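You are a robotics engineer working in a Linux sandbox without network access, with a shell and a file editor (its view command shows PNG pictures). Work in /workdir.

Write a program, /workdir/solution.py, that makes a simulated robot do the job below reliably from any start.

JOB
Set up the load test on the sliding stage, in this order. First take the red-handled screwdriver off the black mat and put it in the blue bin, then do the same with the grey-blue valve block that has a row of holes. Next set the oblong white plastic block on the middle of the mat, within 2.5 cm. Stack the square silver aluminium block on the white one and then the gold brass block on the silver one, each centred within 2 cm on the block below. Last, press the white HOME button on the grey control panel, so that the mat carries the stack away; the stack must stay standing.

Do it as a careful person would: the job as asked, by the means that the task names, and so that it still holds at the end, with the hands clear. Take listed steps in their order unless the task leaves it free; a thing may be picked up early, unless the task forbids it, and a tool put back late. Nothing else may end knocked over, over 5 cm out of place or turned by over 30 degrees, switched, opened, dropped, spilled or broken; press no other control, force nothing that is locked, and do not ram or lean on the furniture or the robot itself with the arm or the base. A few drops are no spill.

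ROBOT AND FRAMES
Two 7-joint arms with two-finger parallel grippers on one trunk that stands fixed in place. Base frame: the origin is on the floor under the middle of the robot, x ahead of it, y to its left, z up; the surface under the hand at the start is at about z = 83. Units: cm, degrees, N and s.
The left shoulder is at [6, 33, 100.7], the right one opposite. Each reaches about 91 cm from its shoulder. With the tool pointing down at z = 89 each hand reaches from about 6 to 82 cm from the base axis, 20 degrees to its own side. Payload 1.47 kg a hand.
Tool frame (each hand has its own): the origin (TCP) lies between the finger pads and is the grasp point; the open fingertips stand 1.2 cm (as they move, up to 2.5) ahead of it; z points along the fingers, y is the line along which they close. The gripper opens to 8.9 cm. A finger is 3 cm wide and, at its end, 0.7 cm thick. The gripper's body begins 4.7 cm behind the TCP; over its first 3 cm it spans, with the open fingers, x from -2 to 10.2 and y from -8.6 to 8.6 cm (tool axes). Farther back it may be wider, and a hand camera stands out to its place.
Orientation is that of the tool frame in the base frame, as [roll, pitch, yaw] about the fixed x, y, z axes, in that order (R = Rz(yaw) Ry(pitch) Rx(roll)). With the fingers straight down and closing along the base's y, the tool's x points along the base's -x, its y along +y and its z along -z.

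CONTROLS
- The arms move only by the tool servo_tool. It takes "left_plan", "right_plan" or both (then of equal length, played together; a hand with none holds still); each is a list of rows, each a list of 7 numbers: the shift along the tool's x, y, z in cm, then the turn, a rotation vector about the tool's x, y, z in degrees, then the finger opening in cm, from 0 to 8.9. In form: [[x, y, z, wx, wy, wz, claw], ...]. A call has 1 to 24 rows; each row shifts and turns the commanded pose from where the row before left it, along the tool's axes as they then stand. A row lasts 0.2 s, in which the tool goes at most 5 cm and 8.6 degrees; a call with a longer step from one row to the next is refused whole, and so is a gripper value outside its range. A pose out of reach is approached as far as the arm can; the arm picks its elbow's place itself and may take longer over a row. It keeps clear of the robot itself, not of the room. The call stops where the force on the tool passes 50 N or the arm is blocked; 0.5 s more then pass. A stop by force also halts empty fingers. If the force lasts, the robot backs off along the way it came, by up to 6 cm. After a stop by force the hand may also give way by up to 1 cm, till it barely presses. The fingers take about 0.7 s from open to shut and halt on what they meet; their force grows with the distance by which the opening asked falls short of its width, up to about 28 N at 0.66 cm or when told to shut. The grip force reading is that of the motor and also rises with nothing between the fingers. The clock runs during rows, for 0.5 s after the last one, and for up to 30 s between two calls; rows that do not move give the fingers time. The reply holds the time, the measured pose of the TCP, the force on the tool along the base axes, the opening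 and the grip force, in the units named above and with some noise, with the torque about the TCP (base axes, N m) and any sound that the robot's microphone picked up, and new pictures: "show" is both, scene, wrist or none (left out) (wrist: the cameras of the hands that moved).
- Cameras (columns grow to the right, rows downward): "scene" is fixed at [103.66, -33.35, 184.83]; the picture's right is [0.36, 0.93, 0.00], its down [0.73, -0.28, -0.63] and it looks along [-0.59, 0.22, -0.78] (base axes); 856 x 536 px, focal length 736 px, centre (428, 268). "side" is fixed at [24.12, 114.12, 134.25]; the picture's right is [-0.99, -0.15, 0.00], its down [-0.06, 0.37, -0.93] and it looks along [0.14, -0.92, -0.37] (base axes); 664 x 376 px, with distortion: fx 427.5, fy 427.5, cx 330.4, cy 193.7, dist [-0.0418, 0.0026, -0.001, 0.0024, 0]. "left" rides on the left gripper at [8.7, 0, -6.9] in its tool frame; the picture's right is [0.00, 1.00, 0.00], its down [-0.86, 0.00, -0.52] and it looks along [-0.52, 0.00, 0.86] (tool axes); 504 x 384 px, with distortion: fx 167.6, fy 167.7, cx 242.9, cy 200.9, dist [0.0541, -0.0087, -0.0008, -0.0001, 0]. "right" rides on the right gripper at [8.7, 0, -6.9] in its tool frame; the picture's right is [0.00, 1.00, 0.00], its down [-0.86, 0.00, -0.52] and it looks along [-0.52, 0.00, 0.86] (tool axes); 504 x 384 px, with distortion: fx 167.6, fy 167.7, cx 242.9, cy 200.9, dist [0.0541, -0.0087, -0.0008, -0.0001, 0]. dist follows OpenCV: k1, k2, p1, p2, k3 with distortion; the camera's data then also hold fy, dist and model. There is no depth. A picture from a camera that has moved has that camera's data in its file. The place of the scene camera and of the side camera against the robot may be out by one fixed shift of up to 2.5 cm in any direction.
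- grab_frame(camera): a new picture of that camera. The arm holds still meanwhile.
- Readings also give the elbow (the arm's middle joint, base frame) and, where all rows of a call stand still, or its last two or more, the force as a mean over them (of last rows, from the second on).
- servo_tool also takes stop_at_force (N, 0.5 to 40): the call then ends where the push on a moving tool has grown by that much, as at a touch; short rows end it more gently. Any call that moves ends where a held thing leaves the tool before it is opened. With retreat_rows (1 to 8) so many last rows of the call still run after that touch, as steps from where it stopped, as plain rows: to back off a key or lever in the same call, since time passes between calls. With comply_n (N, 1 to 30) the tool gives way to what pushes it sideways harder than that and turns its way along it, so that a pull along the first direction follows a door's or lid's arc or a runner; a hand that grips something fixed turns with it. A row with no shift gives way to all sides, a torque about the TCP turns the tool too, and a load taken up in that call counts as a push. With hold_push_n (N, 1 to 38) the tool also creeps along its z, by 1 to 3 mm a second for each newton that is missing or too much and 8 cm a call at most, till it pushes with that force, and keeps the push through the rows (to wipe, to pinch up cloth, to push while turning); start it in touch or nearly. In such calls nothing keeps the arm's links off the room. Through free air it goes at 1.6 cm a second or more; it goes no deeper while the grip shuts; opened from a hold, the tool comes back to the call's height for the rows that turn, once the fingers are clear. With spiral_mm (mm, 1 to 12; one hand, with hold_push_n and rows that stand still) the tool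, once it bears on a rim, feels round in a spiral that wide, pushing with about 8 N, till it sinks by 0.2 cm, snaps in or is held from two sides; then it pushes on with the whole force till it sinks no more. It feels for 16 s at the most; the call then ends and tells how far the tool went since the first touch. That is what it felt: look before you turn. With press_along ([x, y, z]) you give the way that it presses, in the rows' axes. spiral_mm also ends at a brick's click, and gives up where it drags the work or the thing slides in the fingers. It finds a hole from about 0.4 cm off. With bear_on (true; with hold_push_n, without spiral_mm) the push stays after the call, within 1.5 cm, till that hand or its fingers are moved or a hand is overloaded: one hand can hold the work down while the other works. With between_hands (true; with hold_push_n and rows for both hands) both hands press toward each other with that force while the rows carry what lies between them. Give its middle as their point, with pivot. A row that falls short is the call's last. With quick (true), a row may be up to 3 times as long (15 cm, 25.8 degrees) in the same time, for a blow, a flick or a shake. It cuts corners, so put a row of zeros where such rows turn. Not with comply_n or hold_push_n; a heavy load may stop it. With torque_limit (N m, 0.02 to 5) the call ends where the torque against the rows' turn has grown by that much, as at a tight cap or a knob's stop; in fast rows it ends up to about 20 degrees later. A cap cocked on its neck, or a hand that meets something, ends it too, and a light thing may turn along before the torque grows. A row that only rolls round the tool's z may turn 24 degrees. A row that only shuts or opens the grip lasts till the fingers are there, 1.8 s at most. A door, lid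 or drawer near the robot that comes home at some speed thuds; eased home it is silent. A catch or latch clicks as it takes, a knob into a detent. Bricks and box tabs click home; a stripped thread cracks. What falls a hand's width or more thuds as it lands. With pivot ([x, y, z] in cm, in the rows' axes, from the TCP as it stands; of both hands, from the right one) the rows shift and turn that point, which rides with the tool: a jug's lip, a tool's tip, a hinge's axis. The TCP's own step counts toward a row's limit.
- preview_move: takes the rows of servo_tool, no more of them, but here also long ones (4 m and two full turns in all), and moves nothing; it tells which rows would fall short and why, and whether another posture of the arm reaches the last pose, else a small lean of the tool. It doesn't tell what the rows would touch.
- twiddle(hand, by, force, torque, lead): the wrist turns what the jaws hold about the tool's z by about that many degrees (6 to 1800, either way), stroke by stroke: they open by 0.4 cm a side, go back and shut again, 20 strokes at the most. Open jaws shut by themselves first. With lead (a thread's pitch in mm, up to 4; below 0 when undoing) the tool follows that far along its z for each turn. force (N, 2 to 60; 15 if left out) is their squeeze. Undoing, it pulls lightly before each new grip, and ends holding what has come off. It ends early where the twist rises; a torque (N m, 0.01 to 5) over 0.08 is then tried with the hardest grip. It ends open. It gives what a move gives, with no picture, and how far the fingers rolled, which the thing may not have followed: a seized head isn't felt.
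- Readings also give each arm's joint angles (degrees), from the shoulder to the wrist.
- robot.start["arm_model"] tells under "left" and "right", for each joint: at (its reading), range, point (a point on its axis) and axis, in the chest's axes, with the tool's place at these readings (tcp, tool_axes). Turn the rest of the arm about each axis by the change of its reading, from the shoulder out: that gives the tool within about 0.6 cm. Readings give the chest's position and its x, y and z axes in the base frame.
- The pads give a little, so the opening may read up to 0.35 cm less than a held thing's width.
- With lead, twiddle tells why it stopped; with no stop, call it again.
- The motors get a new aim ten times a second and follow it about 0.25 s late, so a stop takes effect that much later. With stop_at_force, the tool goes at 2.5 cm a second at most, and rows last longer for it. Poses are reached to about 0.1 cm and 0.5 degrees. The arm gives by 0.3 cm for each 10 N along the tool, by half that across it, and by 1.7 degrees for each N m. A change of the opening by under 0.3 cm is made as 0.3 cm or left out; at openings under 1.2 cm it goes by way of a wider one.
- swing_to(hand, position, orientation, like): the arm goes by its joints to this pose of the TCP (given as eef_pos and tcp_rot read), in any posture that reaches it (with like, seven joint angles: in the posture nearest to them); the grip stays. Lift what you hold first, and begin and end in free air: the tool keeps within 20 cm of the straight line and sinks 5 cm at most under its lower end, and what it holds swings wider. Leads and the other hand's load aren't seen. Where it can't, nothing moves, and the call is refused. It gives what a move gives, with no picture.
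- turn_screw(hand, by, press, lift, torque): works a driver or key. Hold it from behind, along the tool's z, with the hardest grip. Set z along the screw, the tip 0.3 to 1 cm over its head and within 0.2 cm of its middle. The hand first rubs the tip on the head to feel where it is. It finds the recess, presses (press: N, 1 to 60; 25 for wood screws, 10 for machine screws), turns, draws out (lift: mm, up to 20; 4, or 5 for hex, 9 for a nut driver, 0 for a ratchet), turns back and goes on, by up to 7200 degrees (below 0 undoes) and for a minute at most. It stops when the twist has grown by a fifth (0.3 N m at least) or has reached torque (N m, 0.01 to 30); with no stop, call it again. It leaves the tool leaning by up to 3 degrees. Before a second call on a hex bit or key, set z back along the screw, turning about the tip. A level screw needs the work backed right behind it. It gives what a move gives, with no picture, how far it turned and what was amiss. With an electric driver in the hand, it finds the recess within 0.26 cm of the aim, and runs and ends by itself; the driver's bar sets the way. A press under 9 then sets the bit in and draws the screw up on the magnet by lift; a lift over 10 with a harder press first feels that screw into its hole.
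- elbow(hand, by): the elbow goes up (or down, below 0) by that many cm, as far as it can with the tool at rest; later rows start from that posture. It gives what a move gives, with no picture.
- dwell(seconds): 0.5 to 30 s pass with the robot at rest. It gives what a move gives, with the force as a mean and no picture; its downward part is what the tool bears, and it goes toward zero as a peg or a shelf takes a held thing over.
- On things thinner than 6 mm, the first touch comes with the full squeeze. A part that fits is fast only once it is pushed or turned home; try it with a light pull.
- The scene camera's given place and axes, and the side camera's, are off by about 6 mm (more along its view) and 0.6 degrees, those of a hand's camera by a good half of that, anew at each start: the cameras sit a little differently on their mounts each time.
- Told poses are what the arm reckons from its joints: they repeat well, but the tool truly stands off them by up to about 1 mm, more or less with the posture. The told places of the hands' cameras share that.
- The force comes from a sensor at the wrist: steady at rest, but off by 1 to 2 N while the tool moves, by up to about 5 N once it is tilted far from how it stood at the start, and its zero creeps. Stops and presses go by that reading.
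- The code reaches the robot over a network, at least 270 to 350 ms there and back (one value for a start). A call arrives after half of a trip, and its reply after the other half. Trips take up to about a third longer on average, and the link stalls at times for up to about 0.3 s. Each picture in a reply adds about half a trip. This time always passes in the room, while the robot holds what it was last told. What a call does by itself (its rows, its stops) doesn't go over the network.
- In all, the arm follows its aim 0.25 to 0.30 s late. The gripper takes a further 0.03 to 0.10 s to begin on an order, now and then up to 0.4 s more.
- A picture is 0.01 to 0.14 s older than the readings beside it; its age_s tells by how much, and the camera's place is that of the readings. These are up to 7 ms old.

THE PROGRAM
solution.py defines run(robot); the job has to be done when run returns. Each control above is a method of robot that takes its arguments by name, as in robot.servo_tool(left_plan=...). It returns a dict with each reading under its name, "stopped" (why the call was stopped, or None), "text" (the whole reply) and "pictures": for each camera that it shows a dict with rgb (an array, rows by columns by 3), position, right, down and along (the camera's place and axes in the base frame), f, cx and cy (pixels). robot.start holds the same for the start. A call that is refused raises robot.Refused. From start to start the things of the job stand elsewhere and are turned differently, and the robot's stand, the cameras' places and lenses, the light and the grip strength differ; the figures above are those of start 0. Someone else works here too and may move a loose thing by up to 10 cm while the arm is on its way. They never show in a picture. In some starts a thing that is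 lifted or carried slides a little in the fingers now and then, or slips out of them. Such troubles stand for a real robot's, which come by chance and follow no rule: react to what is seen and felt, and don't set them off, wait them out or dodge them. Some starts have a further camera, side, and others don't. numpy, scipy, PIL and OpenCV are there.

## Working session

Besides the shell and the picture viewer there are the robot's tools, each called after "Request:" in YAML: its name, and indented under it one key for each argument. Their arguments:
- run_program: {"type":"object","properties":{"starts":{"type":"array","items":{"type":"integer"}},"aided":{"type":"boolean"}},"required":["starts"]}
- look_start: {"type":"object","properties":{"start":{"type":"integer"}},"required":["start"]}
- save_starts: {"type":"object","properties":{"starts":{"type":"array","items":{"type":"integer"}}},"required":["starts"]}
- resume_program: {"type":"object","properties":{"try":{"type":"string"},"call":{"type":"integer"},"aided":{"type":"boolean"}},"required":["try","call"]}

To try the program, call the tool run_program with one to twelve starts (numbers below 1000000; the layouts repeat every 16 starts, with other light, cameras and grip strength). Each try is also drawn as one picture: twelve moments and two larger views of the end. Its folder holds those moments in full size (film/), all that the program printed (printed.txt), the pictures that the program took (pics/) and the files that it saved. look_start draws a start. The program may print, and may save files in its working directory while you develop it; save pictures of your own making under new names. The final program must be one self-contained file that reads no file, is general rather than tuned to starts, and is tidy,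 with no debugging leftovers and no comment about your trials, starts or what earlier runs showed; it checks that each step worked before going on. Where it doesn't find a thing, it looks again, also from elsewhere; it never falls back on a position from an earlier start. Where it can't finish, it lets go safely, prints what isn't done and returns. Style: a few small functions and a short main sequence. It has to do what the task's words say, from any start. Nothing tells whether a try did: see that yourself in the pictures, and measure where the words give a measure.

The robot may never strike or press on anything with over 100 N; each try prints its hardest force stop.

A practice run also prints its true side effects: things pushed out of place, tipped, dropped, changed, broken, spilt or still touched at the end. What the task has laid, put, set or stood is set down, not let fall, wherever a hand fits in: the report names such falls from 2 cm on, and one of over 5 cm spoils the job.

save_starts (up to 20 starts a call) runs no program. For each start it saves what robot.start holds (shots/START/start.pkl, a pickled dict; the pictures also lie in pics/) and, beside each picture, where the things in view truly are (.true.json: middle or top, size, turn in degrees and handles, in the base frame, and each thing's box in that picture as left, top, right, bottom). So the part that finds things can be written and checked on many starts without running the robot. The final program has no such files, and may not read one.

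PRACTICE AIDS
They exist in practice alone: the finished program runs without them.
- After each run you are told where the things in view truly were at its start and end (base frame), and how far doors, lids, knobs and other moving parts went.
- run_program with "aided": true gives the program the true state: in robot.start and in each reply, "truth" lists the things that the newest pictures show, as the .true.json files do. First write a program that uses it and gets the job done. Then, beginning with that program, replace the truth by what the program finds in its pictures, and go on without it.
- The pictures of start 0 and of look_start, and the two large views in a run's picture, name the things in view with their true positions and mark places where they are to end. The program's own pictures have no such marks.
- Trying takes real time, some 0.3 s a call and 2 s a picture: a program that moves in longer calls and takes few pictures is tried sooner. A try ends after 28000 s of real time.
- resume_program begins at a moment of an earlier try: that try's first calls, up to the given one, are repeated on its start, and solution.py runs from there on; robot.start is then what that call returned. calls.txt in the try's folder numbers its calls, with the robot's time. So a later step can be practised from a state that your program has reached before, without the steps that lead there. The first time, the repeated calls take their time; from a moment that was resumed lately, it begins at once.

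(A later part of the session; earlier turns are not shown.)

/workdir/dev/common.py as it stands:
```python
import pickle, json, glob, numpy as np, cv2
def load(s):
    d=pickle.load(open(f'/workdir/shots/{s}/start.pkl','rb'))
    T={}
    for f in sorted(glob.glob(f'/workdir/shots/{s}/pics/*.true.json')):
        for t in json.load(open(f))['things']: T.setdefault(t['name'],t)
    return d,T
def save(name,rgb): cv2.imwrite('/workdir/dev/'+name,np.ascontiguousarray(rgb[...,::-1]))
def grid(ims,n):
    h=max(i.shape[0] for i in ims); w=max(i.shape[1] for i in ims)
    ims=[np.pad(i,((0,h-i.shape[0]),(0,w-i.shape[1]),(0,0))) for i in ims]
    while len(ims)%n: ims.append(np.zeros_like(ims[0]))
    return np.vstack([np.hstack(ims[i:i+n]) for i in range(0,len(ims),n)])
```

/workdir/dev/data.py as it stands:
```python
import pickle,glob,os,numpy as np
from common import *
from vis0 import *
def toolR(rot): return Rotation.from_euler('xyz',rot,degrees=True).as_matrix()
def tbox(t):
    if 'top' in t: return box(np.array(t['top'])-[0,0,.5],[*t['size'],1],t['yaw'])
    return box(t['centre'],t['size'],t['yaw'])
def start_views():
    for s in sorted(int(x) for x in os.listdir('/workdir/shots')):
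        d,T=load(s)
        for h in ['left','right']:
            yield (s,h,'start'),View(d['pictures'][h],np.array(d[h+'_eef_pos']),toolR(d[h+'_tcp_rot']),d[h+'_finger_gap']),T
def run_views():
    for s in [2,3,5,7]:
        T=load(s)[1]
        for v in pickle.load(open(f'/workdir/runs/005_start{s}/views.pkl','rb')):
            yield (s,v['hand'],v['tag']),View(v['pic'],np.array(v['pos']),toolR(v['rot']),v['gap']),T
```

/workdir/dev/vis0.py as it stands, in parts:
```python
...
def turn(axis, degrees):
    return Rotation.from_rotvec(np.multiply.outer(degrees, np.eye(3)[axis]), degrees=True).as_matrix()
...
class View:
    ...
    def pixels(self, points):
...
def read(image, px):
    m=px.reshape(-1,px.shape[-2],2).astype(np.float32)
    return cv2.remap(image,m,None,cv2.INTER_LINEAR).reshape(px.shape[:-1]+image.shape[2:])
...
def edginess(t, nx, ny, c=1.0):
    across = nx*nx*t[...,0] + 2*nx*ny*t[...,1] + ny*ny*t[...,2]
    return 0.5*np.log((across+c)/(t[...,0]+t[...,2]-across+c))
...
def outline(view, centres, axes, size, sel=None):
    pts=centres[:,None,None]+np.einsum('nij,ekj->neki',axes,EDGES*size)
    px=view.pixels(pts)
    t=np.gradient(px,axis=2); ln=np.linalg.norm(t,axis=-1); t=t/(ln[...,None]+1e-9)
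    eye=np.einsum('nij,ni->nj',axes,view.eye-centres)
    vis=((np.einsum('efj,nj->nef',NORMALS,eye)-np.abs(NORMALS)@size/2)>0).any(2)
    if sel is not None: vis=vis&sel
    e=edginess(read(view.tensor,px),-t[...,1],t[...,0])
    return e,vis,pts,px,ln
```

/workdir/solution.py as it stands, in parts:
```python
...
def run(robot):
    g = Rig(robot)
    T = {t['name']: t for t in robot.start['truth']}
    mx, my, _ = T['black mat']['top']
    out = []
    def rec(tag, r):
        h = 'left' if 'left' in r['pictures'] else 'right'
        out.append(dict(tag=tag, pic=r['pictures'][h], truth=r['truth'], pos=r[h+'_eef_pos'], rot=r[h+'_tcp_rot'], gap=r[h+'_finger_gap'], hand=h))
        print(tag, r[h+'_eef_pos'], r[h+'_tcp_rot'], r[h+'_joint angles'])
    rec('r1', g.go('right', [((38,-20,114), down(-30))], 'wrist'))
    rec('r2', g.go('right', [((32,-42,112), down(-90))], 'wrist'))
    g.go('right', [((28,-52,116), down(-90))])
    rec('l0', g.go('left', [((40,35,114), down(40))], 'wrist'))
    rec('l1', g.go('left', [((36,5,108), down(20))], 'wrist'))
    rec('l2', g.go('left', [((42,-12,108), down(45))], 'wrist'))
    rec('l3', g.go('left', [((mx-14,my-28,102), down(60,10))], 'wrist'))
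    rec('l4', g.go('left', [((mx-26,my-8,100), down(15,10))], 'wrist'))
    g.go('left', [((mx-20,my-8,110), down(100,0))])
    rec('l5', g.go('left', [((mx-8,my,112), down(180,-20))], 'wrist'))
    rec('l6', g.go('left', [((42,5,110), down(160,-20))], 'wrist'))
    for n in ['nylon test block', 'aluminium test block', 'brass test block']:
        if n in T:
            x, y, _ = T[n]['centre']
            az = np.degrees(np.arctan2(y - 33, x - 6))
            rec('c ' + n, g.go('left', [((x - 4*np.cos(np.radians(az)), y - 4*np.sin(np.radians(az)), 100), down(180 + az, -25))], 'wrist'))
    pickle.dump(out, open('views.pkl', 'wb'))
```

View /workdir/dev/z.png

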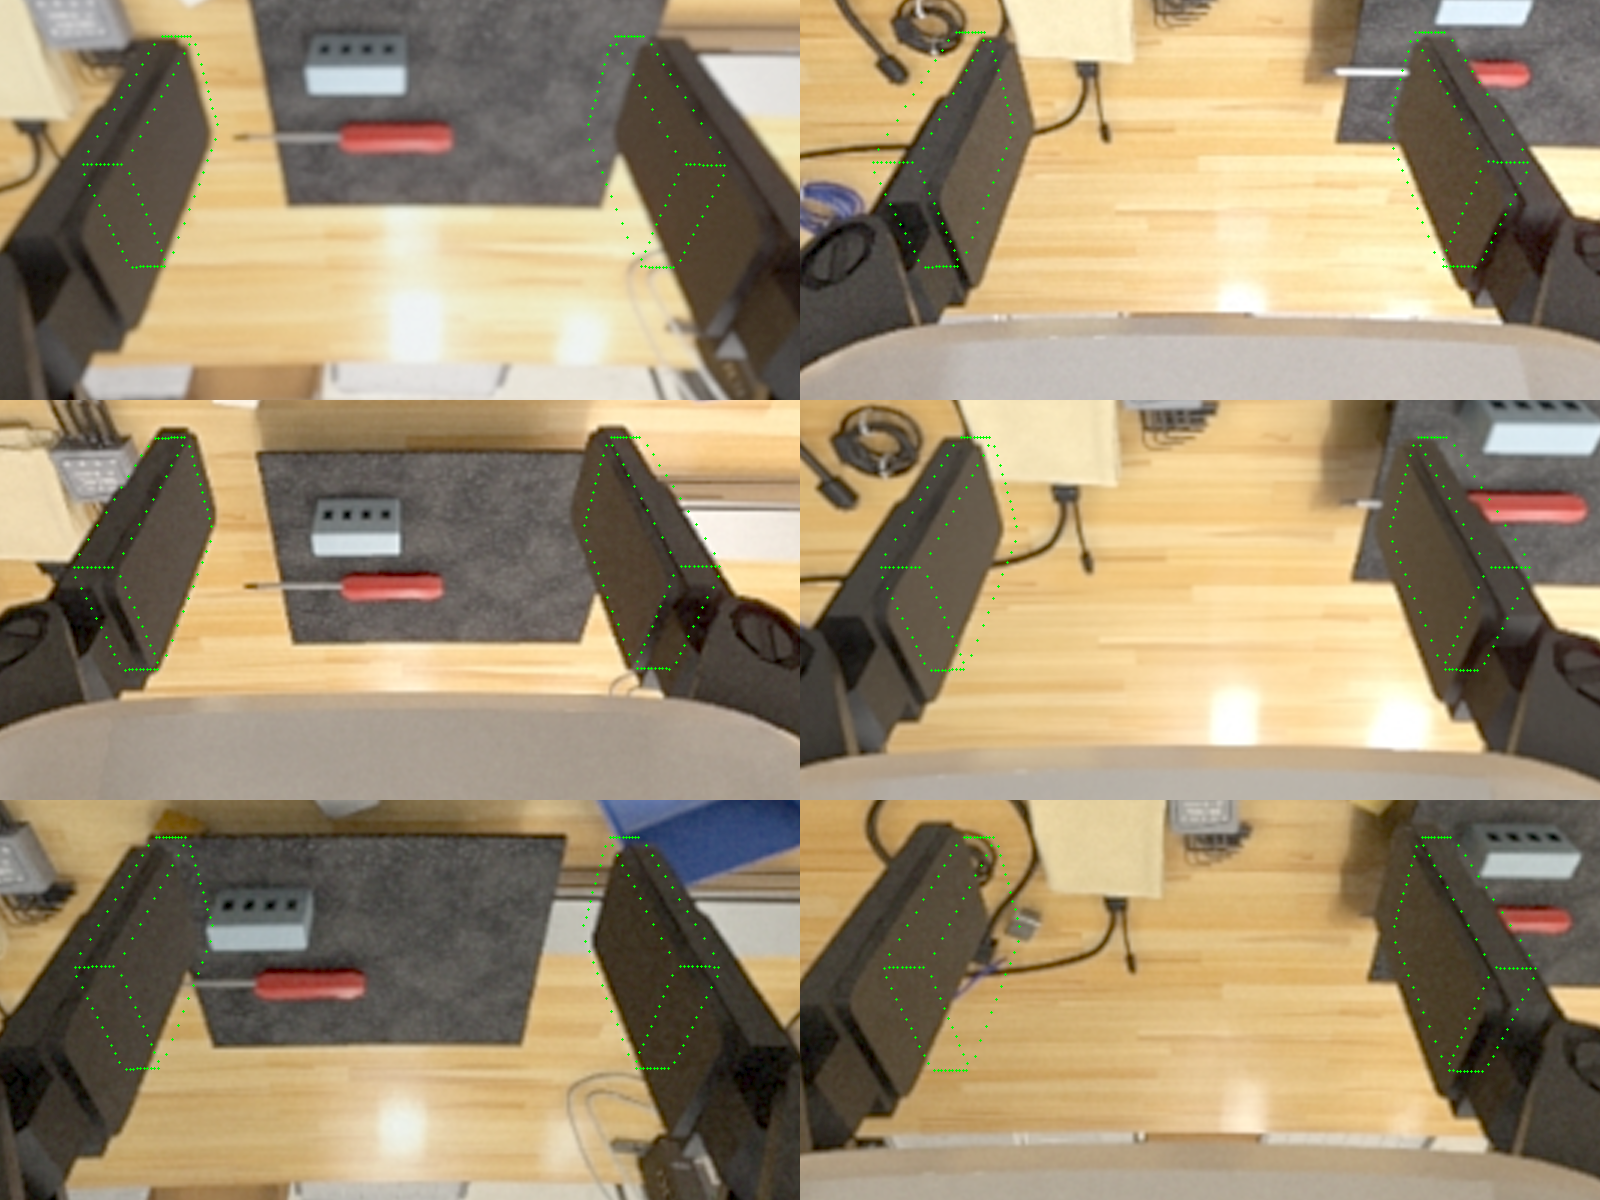

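```bash
cd /workdir/dev; cat > cal.py <<'E'
from data import *
from scipy.optimize import least_squares
np.set_printoptions(precision=2,suppress=True,linewidth=150)
def seg_score(view,pts):
    px=view.pixels(pts); t=np.gradient(px,axis=-2); t/=np.linalg.norm(t,axis=-1,keepdims=True)+1e-9
    return edginess(read(view.tensor,px),-t[...,1],t[...,0])
def climb(score,span,n=5,rounds=5):
    best=np.zeros(len(span)); span=np.array(span,float)
    g=np.array(list(itertools.product(np.linspace(-1,1,n),repeat=len(span))))
    for _ in range(rounds):
        c=best+g*span; s=score(c); best=c[s.argmax()]; span=span*max(.3,2/(n-1))
    return best,s.max()
def finger_shift(views,W=1.5,G=0,TH=.6,Z=1.2):
    g=views[0].gap/2+G
    poly=np.array([(-W,g,-2.0),(-W,g,Z),(W,g,Z),(W,g+TH,Z),(W,g+TH,-.2)])
    seg=np.linspace(poly[:-1],poly[1:],8,axis=1)[:,1:-1]
    seg=np.concatenate([seg,seg*[1,-1,1]])
    return climb(lambda c:sum(seg_score(v,v.tcp+(seg-c[:,None,None])@v.tool.T).mean((1,2)) for v in views)/len(views),[1.2]*3,13,4)
def fit(v,b,span=(.8,.8,6)):
    def sc(c):
        e,vis,pts,px,ln=outline(v,b.centre+c*[1,1,0],turn(2,c[:,2])@b.axes,b.size)
        w=vis[...,None]*(px[...,0]>3)*(px[...,0]<500)*(px[...,1]>3)*(px[...,1]<225)
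        return (e*w).sum((1,2))/(w.sum((1,2))+10)
    return climb(sc,span,7,4)
if __name__=='__main__':
    E0=[];E1=[];S=[]
    for (s,h,t),v,T in start_views():
        sh,q=finger_shift([v]); S.append([*sh,q])
        v2=View(v.picture,v.tcp,v.tool,v.gap,sh)
        for n in ['nylon test block','brass test block','aluminium test block']:
            b=tbox(T[n]); px=v.pixels(b.centre)
            if not(100<px[0]<400 and 30<px[1]<190) or b.centre[0]>T['black mat']['top'][0]-19: continue
            E0.append(fit(v,b,(1.2,1.2,6))[0]); E1.append(fit(v2,b,(1.2,1.2,6))[0])
    S=np.array(S); print(S.mean(0),S.std(0),S[:,3].min())
    for E in (np.array(E0),np.array(E1)): print(len(E),E.mean(0),E.std(0),np.abs(E).max(0))
    R=list(run_views())
    for s in [2,3,5,7]:
        vs=[v for (a,h,t),v,T in R if a==s and h=='left']
        print(s,finger_shift(vs)); print(np.array([np.append(*finger_shift([v])) for v in vs]).T)
E
time python3 cal.py
```

```text
[-0.22  0.04  0.36  1.61] [0.27 0.23 0.35 0.34] 1.089003677660392
125 [-0.1  -0.13  0.02] [0.34 0.29 1.21] [0.9  0.83 3.93]
125 [ 0.04 -0.07  0.12] [0.21 0.23 1.2 ] [0.55 0.56 3.85]
2 (array([-0.36,  0.1 ,  0.75]), np.float64(1.538858164084322))
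[[-0.38 -0.39 -0.37 -0.36 -0.47 -0.32 -0.32 -0.31 -0.33 -0.29]
 [ 0.04  0.03  0.05  0.01  0.03  0.23  0.18  0.13  0.18  0.15]
 [ 0.71  0.75  0.8   0.72  0.69  0.69  0.71  0.73  0.75  0.76]
 [ 1.74  1.82  2.12  1.75  1.5   1.57  1.74  2.23  2.32  1.84]]
3 (array([0.11, 0.19, 0.19]), np.float64(1.725295823969765))
[[0.14 0.2  0.17 0.12 0.21 0.05 0.02 0.03 0.02 0.05]
 [0.21 0.17 0.24 0.2  0.16 0.13 0.16 0.19 0.14 0.2 ]
 [0.24 0.19 0.2  0.21 0.21 0.17 0.14 0.21 0.18 0.18]
 [1.83 1.9  2.36 2.03 1.68 1.64 2.28 2.39 1.47 1.77]]
5 (array([-0.47,  0.12,  0.73]), np.float64(1.7657160752485286))
[[-0.6  -0.53 -0.5  -0.52 -0.51 -0.39 -0.41 -0.47 -0.44 -0.47]
 [ 0.09  0.16  0.15  0.07  0.17  0.15  0.12  0.09  0.08  0.1 ]
 [ 0.74  0.73  0.69  0.74  0.77  0.73  0.74  0.74  0.76  0.76]
 [ 1.86  1.69  2.26  1.78  1.39  1.81  2.12  1.72  1.71  2.22]]
7 (array([ 0.28, -0.14, -0.33]), np.float64(1.6837312768723447))
[[ 0.2   0.22  0.21  0.29  0.18  0.39  0.35  0.34  0.31  0.3 ]
 [-0.19 -0.16 -0.17 -0.19 -0.11 -0.08 -0.1  -0.2  -0.1  -0.14]
 [-0.3  -0.39 -0.26 -0.36 -0.24 -0.27 -0.39 -0.32 -0.35 -0.34]
 [ 1.72  1.72  2.13  1.92  0.96  1.6   2.13  1.9   2.19  1.66]]
real	0m17.935s
user	0m16.513s
sys	0m2.092s
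```

```bash
cd /workdir/dev; cat > col.py <<'E'
from cal import *
import collections
for G in (.12,.18):
    S=np.array([finger_shift([v],G=G)[0] for k,v,T in start_views()]); print(G,S.mean(0),S.std(0))
C=collections.defaultdict(list)
g=np.array([(a,b,.5) for a in(-.3,0,.3) for b in(-.3,0,.3)])
sw=collections.defaultdict(list)
for (s,h,t),v,T in list(start_views())+list(run_views()):
    v=View(v.picture,v.tcp,v.tool,v.gap,finger_shift([v],G=.15)[0])
    lab=v.lab[:230].reshape(-1,3); w=lab[(lab[:,2]>22)&(lab[:,1]>-5)&(lab[:,1]<.6*lab[:,2])]
    wood=np.median(w,0); C['wood'].append(wood)
    for n in ['nylon test block','brass test block','aluminium test block','valve block','black mat','parts bin','screwdriver']:
        b=tbox(T[n])
        if n=='screwdriver': b=box(b.centre+[0,4.8,0],(10,2,2),-90)
        px=v.pixels(b.centre+(g*b.size)@b.axes.T)
        if not(5<px[:,0].min() and px[:,0].max()<500 and 5<px[:,1].min() and px[:,1].max()<(225 if abs(px[:,0]-243).max()>45 else 320)): continue
        if 'test' in n and b.centre[0]>T['black mat']['top'][0]-17 and t!='start': continue
        if n=='aluminium test block' and s%16==3: continue
        c=np.median(read(v.lab,px),0); C[n].append(np.r_[c,c[0]/wood[0],c[2]/wood[2],np.degrees(np.arctan2(c[2],c[1]))])
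for n,c in C.items():
    print(n,len(c)); print(np.percentile(np.array(c),[0,5,50,95,100],axis=0).T)
E
python3 col.py
```

```text
0.12 [-0.02  0.05  0.14] [0.28 0.23 0.35]
0.18 [0.08 0.04 0.03] [0.28 0.24 0.35]
wood 120
[[50.73 55.67 71.18 79.57 84.58]
 [ 3.05  5.57  8.92 12.55 17.31]
 [32.45 34.35 40.76 47.69 50.53]]
nylon test block 90
[[  67.86   75.55   88.42   99.5    99.94]
 [  -4.27   -3.54   -0.81    1.94    4.89]
 [  -2.04    1.23   10.13   16.18   18.33]
 [   1.12    1.19    1.29    1.38    1.44]
 [  -0.06    0.03    0.26    0.38    0.45]
 [-157.49   71.36   95.45  110.37  114.87]]
brass test block 79
[[ 22.38  29.24  70.88  98.55  99.91]
 [-13.67 -10.37   2.87   8.31  10.25]
 [  0.16  16.4   39.75  57.67  61.64]
 [  0.37   0.41   1.03   1.48   1.53]
 [  0.     0.41   0.96   1.54   1.62]
 [ 74.36  78.07  85.79 106.95 115.54]]
aluminium test block 61
[[  33.57   48.8    82.19   99.91   99.97]
 [  -4.02   -1.78    0.16    3.43    4.1 ]
 [  -6.88   -0.96    2.71    9.05   10.96]
 [   0.52    0.74    1.21    1.43    1.59]
 [  -0.2    -0.02    0.06    0.2     0.26]
 [-161.08 -123.72   80.27  139.48  180.  ]]
valve block 55
[[  55.93   63.99   78.48   88.78   97.44]
 [  -8.03   -7.62   -4.82   -2.17   -0.89]
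 [ -15.78  -13.79   -7.13   -3.07   -2.59]
 [   0.89    0.94    1.1     1.2     1.25]
 [  -0.44   -0.35   -0.17   -0.07   -0.06]
 [-160.94 -146.06 -130.76 -102.3   -97.95]]
screwdriver 52
[[28.99 32.71 45.64 54.09 67.51]
 [22.4  24.22 42.28 55.29 59.29]
 [ 9.47 14.   26.27 40.7  43.35]
 [ 0.4   0.49  0.64  0.8   0.88]
 [ 0.24  0.32  0.65  0.86  0.92]
 [22.78 26.52 31.37 37.09 37.57]]
parts bin 36
[[  5.97  12.14  22.26  38.25  41.33]
 [  5.03   7.67  11.37  15.33  16.76]
 [-45.39 -41.35 -33.42 -24.1  -14.86]
 [  0.1    0.2    0.31   0.55   0.61]
 [ -1.21  -1.07  -0.81  -0.59  -0.4 ]
 [-76.28 -73.43 -70.71 -67.91 -67.23]]
black mat 10
[[ 14.62  15.49  22.16  26.59  27.56]
 [ -0.7   -0.58   0.9    2.37   2.59]
 [  1.2    1.22   2.37   3.56   3.65]
 [  0.25   0.26   0.29   0.32   0.33]
 [  0.02   0.03   0.06   0.07   0.08]
 [ 34.07  36.86  74.86 110.67 119.45]]
```

```bash
cd /workdir/dev; cat > p1_geometry.py <<'E'
"""Set up the load test on the sliding stage: clear the mat, stack three blocks on it, press HOME.

Things are found by fitting boxes of their size to the edges in the hand cameras' pictures. Grips and
set-down moves are picked from many candidates by how well the hand clears its surroundings.
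A pose of a hand is [x, y, z, heading, pitch]: the hand camera looks toward the heading, and the fingers
lean that way by the pitch. Units are cm and degrees.
"""
from collections import namedtuple
from itertools import product

import cv2
import numpy as np
from scipy.spatial import cKDTree
from scipy.spatial.transform import Rotation

BENCH, BIN_FLOOR, BUTTON_TOP, MAT_TOP = 83.0, 83.3, 90.0, 91.5
OPEN = 8.9
CELL = 0.25
SHAFT = (9.6, 0.6, 0.6)
SIZES = {"mat": (30, 26, 1), "bin": (22, 15, 7.5), "screwdriver": (10.4, 2.4, 2.2), "valve": (7.6, 2.8, 4),
         "white": (6, 4, 4), "silver": (5, 5, 4), "brass": (4, 4, 3.5)}
COLOURS = {
    "mat": lambda L, a, b: (L < 50) & (np.hypot(a, b) < 10),
    "bin": lambda L, a, b: (b < -10) & (a > 0),
    "screwdriver": lambda L, a, b: (a > 16) & (a > 0.9 * b),
    "valve": lambda L, a, b: (b < 0) & (a < 1) & (L > 35),
    "white": lambda L, a, b: (L > 45) & (np.hypot(a, b) < 24),
    "silver": lambda L, a, b: (L > 12) & (np.hypot(a, b) < 16),
    "brass": lambda L, a, b: (b > 12) & (a < 0.4 * b),
}
# The panel's caps by their place from HOME, with their colours.
BUTTONS = {
    (0, 0): lambda L, a, b: (L > 65) & (np.hypot(a, b) < 20),
    (0, -4.5): lambda L, a, b: (a < -15) & (b > 0),
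    (5, 4.5): lambda L, a, b: b < -14,
    (5, 9): lambda L, a, b: (b > 35) & (a < 0.25 * b),
    (0, 9): lambda L, a, b: (L < 45) & (np.hypot(a, b) < 12),
}


class Unfinished(Exception):
    """The job cannot be carried on."""


# ---------------------------------------------------------------- geometry

def turn(axis, degrees):
    return Rotation.from_rotvec(np.multiply.outer(degrees, np.eye(3)[axis]), degrees=True).as_matrix()


def tool_axes(poses):
    return turn(2, poses[..., 3]) @ turn(1, 180 - poses[..., 4])


class Box(namedtuple("Box", "centre axes size")):
    @classmethod
    def upright(cls, centre, size, yaw=0.0):
        return cls(np.array(centre, float), turn(2, yaw), np.array(size, float))

    @classmethod
    def spanning(cls, *spans):
        return cls.upright(np.mean(spans, axis=1), np.ptp(spans, axis=1))

    @property
    def yaw(self):
        return np.degrees(np.arctan2(self.axes[1, 0], self.axes[0, 0]))

    @property
    def foot(self):
        return self.centre[2] - self.size[2] / 2

    @property
    def top(self):
        return self.centre[2] + self.size[2] / 2

    def carried(self, origin, axes):
        """This box, given in the frame of origin and axes, in the base frame."""
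        return Box(origin + axes @ self.centre, axes @ self.axes, self.size)

    def part(self, *spans):
        return Box.spanning(*spans).carried(self.centre, self.axes)

    def at(self, fractions):
        return self.centre + (fractions * self.size) @ self.axes.T

    def surface(self, spacing=1.2):
        grid = np.array(list(product(*(np.linspace(-0.5, 0.5, int(s / spacing) + 2) for s in self.size))))
        return self.at(grid[(abs(grid) == 0.5).any(1)])

    def distance(self, points):
        beyond = abs((points - self.centre) @ self.axes) - self.size / 2
        return np.linalg.norm(np.maximum(beyond, 0), axis=-1) + np.minimum(beyond.max(-1), 0)

    def hides(self, eye, points, margin=0.15):
        start, ray = (eye - self.centre) @ self.axes, (points - eye) @ self.axes + 1e-9
        a, b = ((side * (self.size / 2 + margin) - start) / ray for side in (-1, 1))
        return np.minimum(a, b).max(-1).clip(0) < np.maximum(a, b).min(-1).clip(None, 0.97)


def apart(a, b):
    return np.linalg.norm((a.centre - b.centre)[:2])


def fingertip(gap):
    """How far the fingertips stand ahead of the TCP; they swing on 5.5 cm links."""
    return np.sqrt(5.5 ** 2 - (gap / 2 - 0.9) ** 2) - 3.0


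def hand_parts(gap):
    """Fingers, links and body of the hand, in the tool frame."""
    tip = fingertip(gap)
    parts = [Box.spanning((-2.5, 3.0), (-5.3, 5.3), (-5.6, -4.6)), Box.spanning((-3.4, 4.1), (-5.6, 5.6), (-15, -5.6))]
    for side, (out, ahead, behind) in product((-1, 1), ((0.8, 0, 1.8), (1.3, 1.8, 4.2), (2.8, 4.2, 5.8), (4.5, 5.8, 8.5))):
        parts.append(Box.spanning((-1.5, 1.5), (side * gap / 2, side * (gap / 2 + out)), (tip - behind, tip - ahead)))
    return parts


def hand_points(gap):
    """Points all over the hand with its camera and wrist, in the tool frame."""
    rest = [Box.spanning((7.6, 11), (-2.2, 2.2), (-10.5, -6.5)), Box.spanning((-5.8, -3.4), (-2, 2), (-12, -7.7)),
            Box.spanning((-4.5, 4.5), (-4.5, 4.5), (-29, -15))]
    return np.vstack([part.surface(1.6 + 0.15 * abs(part.centre[2])) for part in hand_parts(gap) + rest])


E
cat > p2_vision.py <<'E'
# ---------------------------------------------------------------- vision

FACE_PAIRS = np.array([[np.roll([0, a, 0], k), np.roll([0, 0, b], k)] for k in range(3) for a in (-1, 1) for b in (-1, 1)])
EDGES = FACE_PAIRS.sum(1)[:, None] / 2 + np.cross(*FACE_PAIRS.swapaxes(0, 1))[:, None] * np.linspace(-0.42, 0.42, 10)[:, None]
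TOP_FACE = np.array(list(product(np.linspace(-0.35, 0.35, 6), np.linspace(-0.3, 0.3, 4), [0.5])))


def read(image, pixels):
    rows = pixels.reshape(-1, pixels.shape[-2], 2).astype(np.float32)
    return cv2.remap(image, rows, None, cv2.INTER_LINEAR).reshape(pixels.shape[:-1] + image.shape[2:])


def edge_strength(tensor, direction):
    """Log ratio of the colour change across a direction in the picture to the change along it."""
    x, y = np.moveaxis(direction / (np.linalg.norm(direction, axis=-1, keepdims=True) + 1e-9), -1, 0)
    xx, xy, yy = np.moveaxis(tensor, -1, 0)
    along = x * x * xx + 2 * x * y * xy + y * y * yy
    return 0.5 * np.log((xx + yy - along + 1) / (along + 1))


class View:
    """A hand camera's picture, with where it was taken from."""

    def __init__(self, picture, tcp, tool, gap, camera_shift, held=()):
        self.picture, self.tcp, self.tool, self.gap = picture, tcp, tool, gap
        self.eye = picture["position"] + tool @ camera_shift
        self.hand = [part.carried(tcp, tool) for part in hand_parts(gap)]
        self.held = [part.carried(tcp, tool) for part in held]
        self.lab = cv2.cvtColor(picture["rgb"].astype(np.float32) / 255, cv2.COLOR_RGB2Lab)
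        dy, dx = np.gradient(cv2.GaussianBlur(self.lab, (0, 0), 0.9), axis=(0, 1))
        self.tensor = np.dstack([(dx * dx).sum(2), (dx * dy).sum(2), (dy * dy).sum(2)])

    def pixels(self, points):
        p = self.picture
        x, y, depth = ((points - self.eye) @ p[axis] for axis in ("right", "down", "along"))
        x, y = (np.clip(v / np.maximum(depth, 1e-3), -1.9, 1.9) for v in (x, y))
        k1, k2, p1, p2, k3 = p["dist"]
        r = x * x + y * y
        gain = 1 + r * (k1 + r * (k2 + r * k3))
        return np.stack([p["cx"] + p["f"] * (x * gain + 2 * p1 * x * y + p2 * (r + 2 * x * x)),
                         p["cy"] + p["fy"] * (y * gain + 2 * p2 * x * y + p1 * (r + 2 * y * y))], -1)

    def weight(self, points, occluders):
        """How well each point shows: 0 if it is hidden or out of the picture, less when it is far."""
        pixels = self.pixels(points)
        seen = ((pixels > 3) & (pixels < np.array(self.lab.shape[1::-1]) - 4)).all(-1)
        for box in [*self.hand, *self.held, *occluders]:
            seen[seen] = ~box.hides(self.eye, points[seen])
        return seen * np.minimum(1, 30 / np.linalg.norm(points - self.eye, axis=-1)) ** 2

    def edges(self, lines):
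        pixels = self.pixels(lines)
        return edge_strength(read(self.tensor, pixels), np.gradient(pixels, axis=-2))

    def coloured(self, points, colour):
        return colour(*np.moveaxis(read(self.lab, self.pixels(points)), -1, 0))


def climb(score, span, steps=7, rounds=4):
    """The three offsets within about +-span that score best, by ever finer grids."""
    grid = np.array(list(product(np.linspace(-1, 1, steps), repeat=3))) * span
    best = np.zeros(3)
    for level in range(rounds):
        trials = best + grid * 0.35 ** level
        best = trials[np.argmax(score(trials))]
    return best


def camera_shift(views):
    """How far a hand camera sits off its told place, from where the open fingers show."""
    y = views[0].gap / 2 + 0.15
    outline = np.array([(-1.5, y, -2), (-1.5, y, 1.2), (1.5, y, 1.2), (1.5, y + 0.6, 1.2), (1.5, y + 0.6, -0.2)])
    lines = np.linspace(outline[:-1], outline[1:], 8, axis=1)[:, 1:-1]
    lines = np.concatenate([lines, lines * (1, -1, 1)])
    return climb(lambda shifts: sum(view.edges(view.tcp + (lines - shifts[:, None, None]) @ view.tool.T).mean((1, 2))
                                    for view in views), 1.2, steps=13)


def outline_score(views, box, occluders, centres, axes):
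    """Mean edge strength along those edges of the box that show, for each trial centre and axes."""
    lines = centres[:, None, None] + np.einsum("nij,ekj->neki", axes, EDGES * box.size)
    lengths = np.linalg.norm((EDGES[:, 0] - EDGES[:, -1]) * box.size, axis=1)
    total, weights = np.zeros(len(centres)), 0.2 * lengths.sum()
    for view in views:
        facing = (FACE_PAIRS @ ((view.eye - box.centre) @ box.axes) > abs(FACE_PAIRS) @ box.size / 2).any(1)
        weight = view.weight(box.at(EDGES), occluders) * (facing * lengths)[:, None] / EDGES.shape[1]
        shown = weight.any(1)
        if shown.any():
            total += (view.edges(lines[:, shown]) * weight[shown]).sum((1, 2))
            weights += weight.sum()
    return total / weights


def fit(views, box, occluders, axis=2, span=(0.7, 0.7, 5)):
    """Slide and turn the box about one of its axes till it matches the views; gives its score and the box."""
    def moved(steps):
        return box.centre + steps[:, :2] @ np.delete(box.axes, axis, 1).T, box.axes @ turn(axis, steps[:, 2])

    centres, axes = moved(climb(lambda steps: outline_score(views, box, occluders, *moved(steps)), span)[None])
    best = Box(centres[0], axes[0], box.size)
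    return outline_score(views, best, occluders, centres, axes)[0], best


def colour_share(views, points, colour, occluders):
    weights = [view.weight(points, occluders) for view in views]
    hits = [weight * view.coloured(points, colour) for view, weight in zip(views, weights)]
    return np.sum(hits, axis=0) / (np.sum(weights, axis=0) + 0.01)


def ground(area, height):
    (x0, x1), (y0, y1) = area
    return np.stack(np.meshgrid(np.arange(x0, x1, CELL), np.arange(y0, y1, CELL), [height]), -1)[:, :, 0]


def correlate(layer, figure, yaw):
    """The mean of a ground map over a figure of points turned by yaw, for every place of the figure."""
    cells = np.round(figure @ turn(2, yaw)[:2, :2].T / CELL).astype(int)
    radius = abs(cells).max()
    kernel = np.zeros((2 * radius + 1, 2 * radius + 1), np.float32)
    np.add.at(kernel, tuple((cells + radius).T[::-1]), 1 / len(cells))
    return cv2.filter2D(layer.astype(np.float32), -1, kernel, borderType=cv2.BORDER_CONSTANT)


def peaks(scores, grid, yaws, count):
    best = scores.max(0)
    for _ in range(count):
        cell = np.unravel_index(best.argmax(), best.shape)
        yield best[cell], grid[cell], yaws[scores[:, cell[0], cell[1]].argmax()]
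        best[np.linalg.norm(grid - grid[cell], axis=-1) < 2] = -np.inf


def sightings(views, name, size, level, area, occluders, count=4):
    """Scored boxes of this size, standing at this level, where the views show one of the thing's colour."""
    grid = ground(area, level + size[2])
    yaws = np.arange(0, 180, 3 if size[0] > 15 else 7.5)
    runs = np.zeros((len(yaws), *grid.shape[:2]), np.float32)
    weights = np.full(grid.shape[:2], 0.4)
    for view in views:
        pixels, weight = view.pixels(grid), view.weight(grid, occluders)
        seen = weight > 0
        tensor, (dy, dx) = read(view.tensor, pixels)[seen], (d[seen] for d in np.gradient(pixels, axis=(0, 1)))
        for run, angle in zip(runs, np.radians(yaws)):
            run[seen] += weight[seen] * edge_strength(tensor, dx * np.cos(angle) + dy * np.sin(angle))
        weights += weight
    colour = colour_share(views, grid, COLOURS[name], occluders)
    sides = np.array(list(product(np.linspace(-0.45, 0.45, 30), (-0.5, 0.5))))
    scores = np.array([(correlate(along / weights, sides * size[:2], yaw) +
                        correlate(across / weights, sides[:, ::-1] * size[:2], yaw)) *
                       correlate(colour, (TOP_FACE * size)[:, :2], yaw)
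                       for yaw, along, across in zip(yaws, runs, np.roll(runs, len(yaws) // 2, 0))])
    for _, place, yaw in peaks(scores, grid, yaws, count):
        score, box = fit(views, Box.upright(place - (0, 0, size[2] / 2), size, yaw), occluders)
        face = box.at(TOP_FACE)
        shown = sum(view.weight(face, occluders) for view in views) > 0
        share = colour_share(views, face, COLOURS[name], occluders).sum() / max(shown.sum(), 1)
        yield score * min(1, share / 0.6), name, box


def find_panel(views, area):
    """A box centred on the HOME button's top, turned as the panel is; None if the buttons don't show."""
    grid, yaws = ground(area, BUTTON_TOP), np.arange(0, 360, 2)
    cap = np.array([p for p in product(np.arange(-1, 1.1, CELL), repeat=2) if np.hypot(*p) < 1.05])
    layers = {place: colour_share(views, grid, colour, []) for place, colour in BUTTONS.items()}
    scores = np.array([sum(correlate(layer, cap + place, yaw) for place, layer in layers.items()) for yaw in yaws])
    score, place, yaw = next(peaks(scores, grid, yaws, 1))
    return score, Box.upright(place, (2, 2, 0), yaw)


E
cat > mk.sh <<'E'
#!/bin/bash
cd /workdir/dev; cat p[0-9]_*.py > sol.py
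E
chmod +x mk.sh; ./mk.sh; cat > t1.py <<'E'
import pickle,os,time,sys
from common import *
from sol import *
np.set_printoptions(precision=2,suppress=True,linewidth=170)
NAMES={'mat':'black mat','bin':'parts bin','screwdriver':'screwdriver','valve':'valve block','white':'nylon test block','silver':'aluminium test block','brass':'brass test block'}
def toolR(rot): return Rotation.from_euler('xyz',rot,degrees=True).as_matrix()
def tbox(n,T):
    t=T[NAMES[n]]
    if n=='mat': return Box.upright(np.array(t['top'])-[0,0,.5],SIZES[n],t['yaw'])
    b=Box.upright(t['centre'],SIZES[n],t['yaw']+(90 if n=='bin' else 0))
    if n=='screwdriver': b=b._replace(centre=b.centre-4.8*b.axes[:,0])
    return b
def mkviews(raw):
    out=[]
    for h in('left','right'):
        R=[r for r in raw if r['hand']==h]
        if not R: continue
        mk=lambda sh:[View(r['pic'],np.array(r['pos']),toolR(r['rot']),r['gap'],sh) for r in R]
        out+=mk(camera_shift(mk(np.zeros(3))))
    return out
def err(n,b,t):
    p=90 if n in('silver','brass') else 180
    return np.r_[(b.centre-t.centre)[:2],(b.yaw-t.yaw+p/2)%p-p/2]
if __name__=='__main__':
  for s in [2,3,5,7]:
    T=load(s)[1]; raw=pickle.load(open(f'/workdir/runs/005_start{s}/views.pkl','rb'))[:9]
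    V=mkviews(raw); mat=tbox('mat',T)
    t0=time.time(); q,b=find_panel(V,((15,55),(-60,-15))); print(s,'panel',q,b.centre-T['home button']['centre'],b.yaw,time.time()-t0)
    for n in NAMES:
        t0=time.time()
        lvl={'mat':90.5,'screwdriver':91.5,'valve':91.5}.get(n,83)
        S=sorted(sightings(V,n,SIZES[n],lvl,((15,90),(-45,70)),[] if n=='mat' else [mat]),key=lambda x:-x[0])
        print('  ',n,' | '.join(f'{q:.2f} {err(n,b,tbox(n,T))}' for q,_,b in S),round(time.time()-t0,1))
E
python3 t1.py
```

```text
2 panel 4.0184646 [0.   0.25 0.4 ] 0.0 1.6508030891418457
   mat 0.84 [ 0.2  -3.78 89.8 ] | 0.54 [ 0.25  2.7  88.19] | 0.52 [ 0.14  2.61 87.72] | 0.35 [ 1.79  1.68 -0.72] 3.7
   bin 1.01 [ 0.25 -0.19  0.29] | 0.89 [-0.73 -0.75  0.6 ] | 0.84 [0.99 0.33 0.83] | 0.64 [-2.43 -1.85  0.46] 3.7
   screwdriver 0.82 [-0.14 -0.02 -1.62] | 0.74 [-0.12  0.93 -0.93] | 0.57 [-0.73 -0.81 -2.6 ] | 0.57 [-1.86 -0.1  -0.25] 2.7
   valve 1.20 [-0.04 -0.2  -0.51] | 0.86 [-0.08 -1.14 -0.95] | 0.80 [ 0.01  0.74 -0.68] | 0.12 [ 2.35 -2.59 88.92] 2.6
   white 1.20 [-0.14 -0.17  0.53] | 0.53 [ 6.24 18.65  9.29] | 0.45 [ 21.42  43.63 -11.92] | 0.35 [24.19 42.53 80.33] 2.9
   silver 0.81 [-0.14 -0.29  0.54] | 0.60 [ -7.09 -20.12  -9.77] | 0.44 [ 15.29  23.61 -23.5 ] | 0.39 [ 18.06  23.65 -22.51] 2.9
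   brass 0.86 [-14.19  -2.02  40.62] | 0.83 [-13.81  -3.99  39.87] | 0.69 [-0.16 -0.28  2.44] | 0.39 [15.5  39.97 26.61] 2.9
3 panel 4.494562 [0.  0.  0.4] 0.0 1.6377158164978027
   mat 1.22 [ 0.27 -3.82 89.49] | 0.81 [ 0.25  3.38 89.28] | 0.79 [-1.75  1.38 -0.38] | 0.42 [ 1.87  1.52 -0.86] 3.7
   bin 1.51 [-0.02 -0.02  0.28] | 1.14 [0.33 0.78 0.35] | 0.94 [-0.6  -1.14  0.61] | 0.94 [ 1.66 -0.92  0.38] 3.7
   screwdriver 0.98 [0.08 0.21 0.58] | 0.81 [ 0.08  0.94 -0.38] | 0.69 [ 0.06 -1.41  1.1 ] | 0.52 [-1.49 -0.18  8.21] 2.6
   valve 1.52 [ 0.09 -0.08 -0.28] | 1.00 [ 0.13  0.74 -0.15] | 0.91 [ 0.05 -1.14 -1.28] | 0.14 [-2.95  2.31 87.78] 2.5
   white 1.42 [-0.06 -0.02  0.33] | 0.57 [15.14  2.46 46.88] | 0.48 [ 21.39  59.17 -46.44] | 0.41 [ 23.38  59.09 -44.92] 2.9
   silver 0.75 [-12.26 -39.59  38.58] | 0.50 [ 8.15 20.07 -3.97] | 0.43 [  2.55 -37.28  -3.17] | 0.41 [10.95 20.14 -3.96] 2.8
   brass 1.19 [-0.01 -0.05 -0.04] | 1.04 [ 9.37 -3.64 10.94] | 0.93 [ 8.03 -5.07 11.7 ] | 0.49 [ 21.22 -17.74 -28.62] 2.9
5 panel 4.342594 [0.   0.25 0.4 ] 0.0 1.5582072734832764
   mat 1.00 [  0.09  -3.79 -89.28] | 0.62 [ 1.81 -1.63  0.13] | 0.59 [  0.17   2.4  -89.62] | 0.55 [ 0.2   3.6  89.48] 3.5
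   bin 1.12 [ 0.12 -0.39 -1.58] | 1.02 [ 0.07 -1.29 -2.08] | 0.77 [-1.04 -0.7  -5.09] | 0.42 [-5.03 -0.5  -0.22] 3.6
   screwdriver 0.94 [-0.2  -0.06 -0.13] | 0.82 [-0.18  0.94 -0.65] | 0.78 [-0.21 -0.99  0.41] | 0.53 [ -0.86  -0.43 -14.92] 2.6
   valve 1.23 [ 0.   -0.18 -0.32] | 0.86 [-0.04 -1.14 -0.7 ] | 0.85 [ 0.05  0.74 -0.35] | 0.15 [-3.01 -2.52 89.65] 2.4
   white 1.17 [-0.04 -0.17 -0.5 ] | 0.64 [ 4.04 19.63 29.91] | 0.50 [ 27.61 -10.25 -50.2 ] | 0.33 [33.91 46.84 36.02] 2.8
   silver 1.10 [-0.04 -0.21 -0.12] | 0.50 [ -2.9  -19.62 -31.07] | 0.39 [  7.13 -58.93   7.78] | 0.37 [29.8  27.76  6.3 ] 2.7
   brass 1.03 [-0.08 -0.25  0.16] | 0.85 [-16.42  -8.21 -37.42] | 0.74 [-17.98  -6.96 -36.3 ] | 0.42 [  8.27 -23.8   -0.64] 2.7
7 panel 4.44481 [0.  0.  0.4] 0.0 1.529759407043457
   mat 1.03 [  0.08  -3.64 -89.86] | 0.64 [ 0.03  3.5  89.94] | 0.62 [ 1.91 -1.63  1.17] | 0.34 [1.94 1.49 1.39] 3.3
   bin 1.53 [-0.15 -0.26  0.28] | 1.27 [-0.99 -0.36 -0.16] | 1.17 [ 0.89 -0.21 -0.31] | 1.08 [-4.75 -0.8   0.2 ] 3.5
   screwdriver 0.96 [-0.4   0.28 -0.48] | 0.82 [-0.28  1.19 -0.09] | 0.75 [-0.39 -0.69  0.03] | 0.60 [-1.82 -0.01 -0.75] 2.4
   valve 1.39 [-0.02 -0.02 -0.07] | 0.85 [0.   0.99 0.07] | 0.84 [-0.08 -1.14 -0.97] | 0.18 [ 9.46 26.45 -0.07] 2.5
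   white 1.40 [-0.05 -0.03  1.12] | 0.47 [ 20.96  70.02 -34.49] | 0.41 [ 14.99  12.39 -32.64] | 0.36 [23.95 68.99 56.24] 3.1
   silver 0.82 [-0.06 -0.12  0.59] | 0.47 [ 13.91  35.   -20.84] | 0.38 [ 16.69  34.91 -19.83] | 0.37 [  7.79 -21.79 -17.54] 3.0
   brass 0.95 [-0.06 -0.02 -0.39] | 0.48 [ 24.79 -18.26  36.7 ] | 0.42 [40.75 55.01 30.31] | 0.37 [28.3  54.9  33.57] 2.9
```

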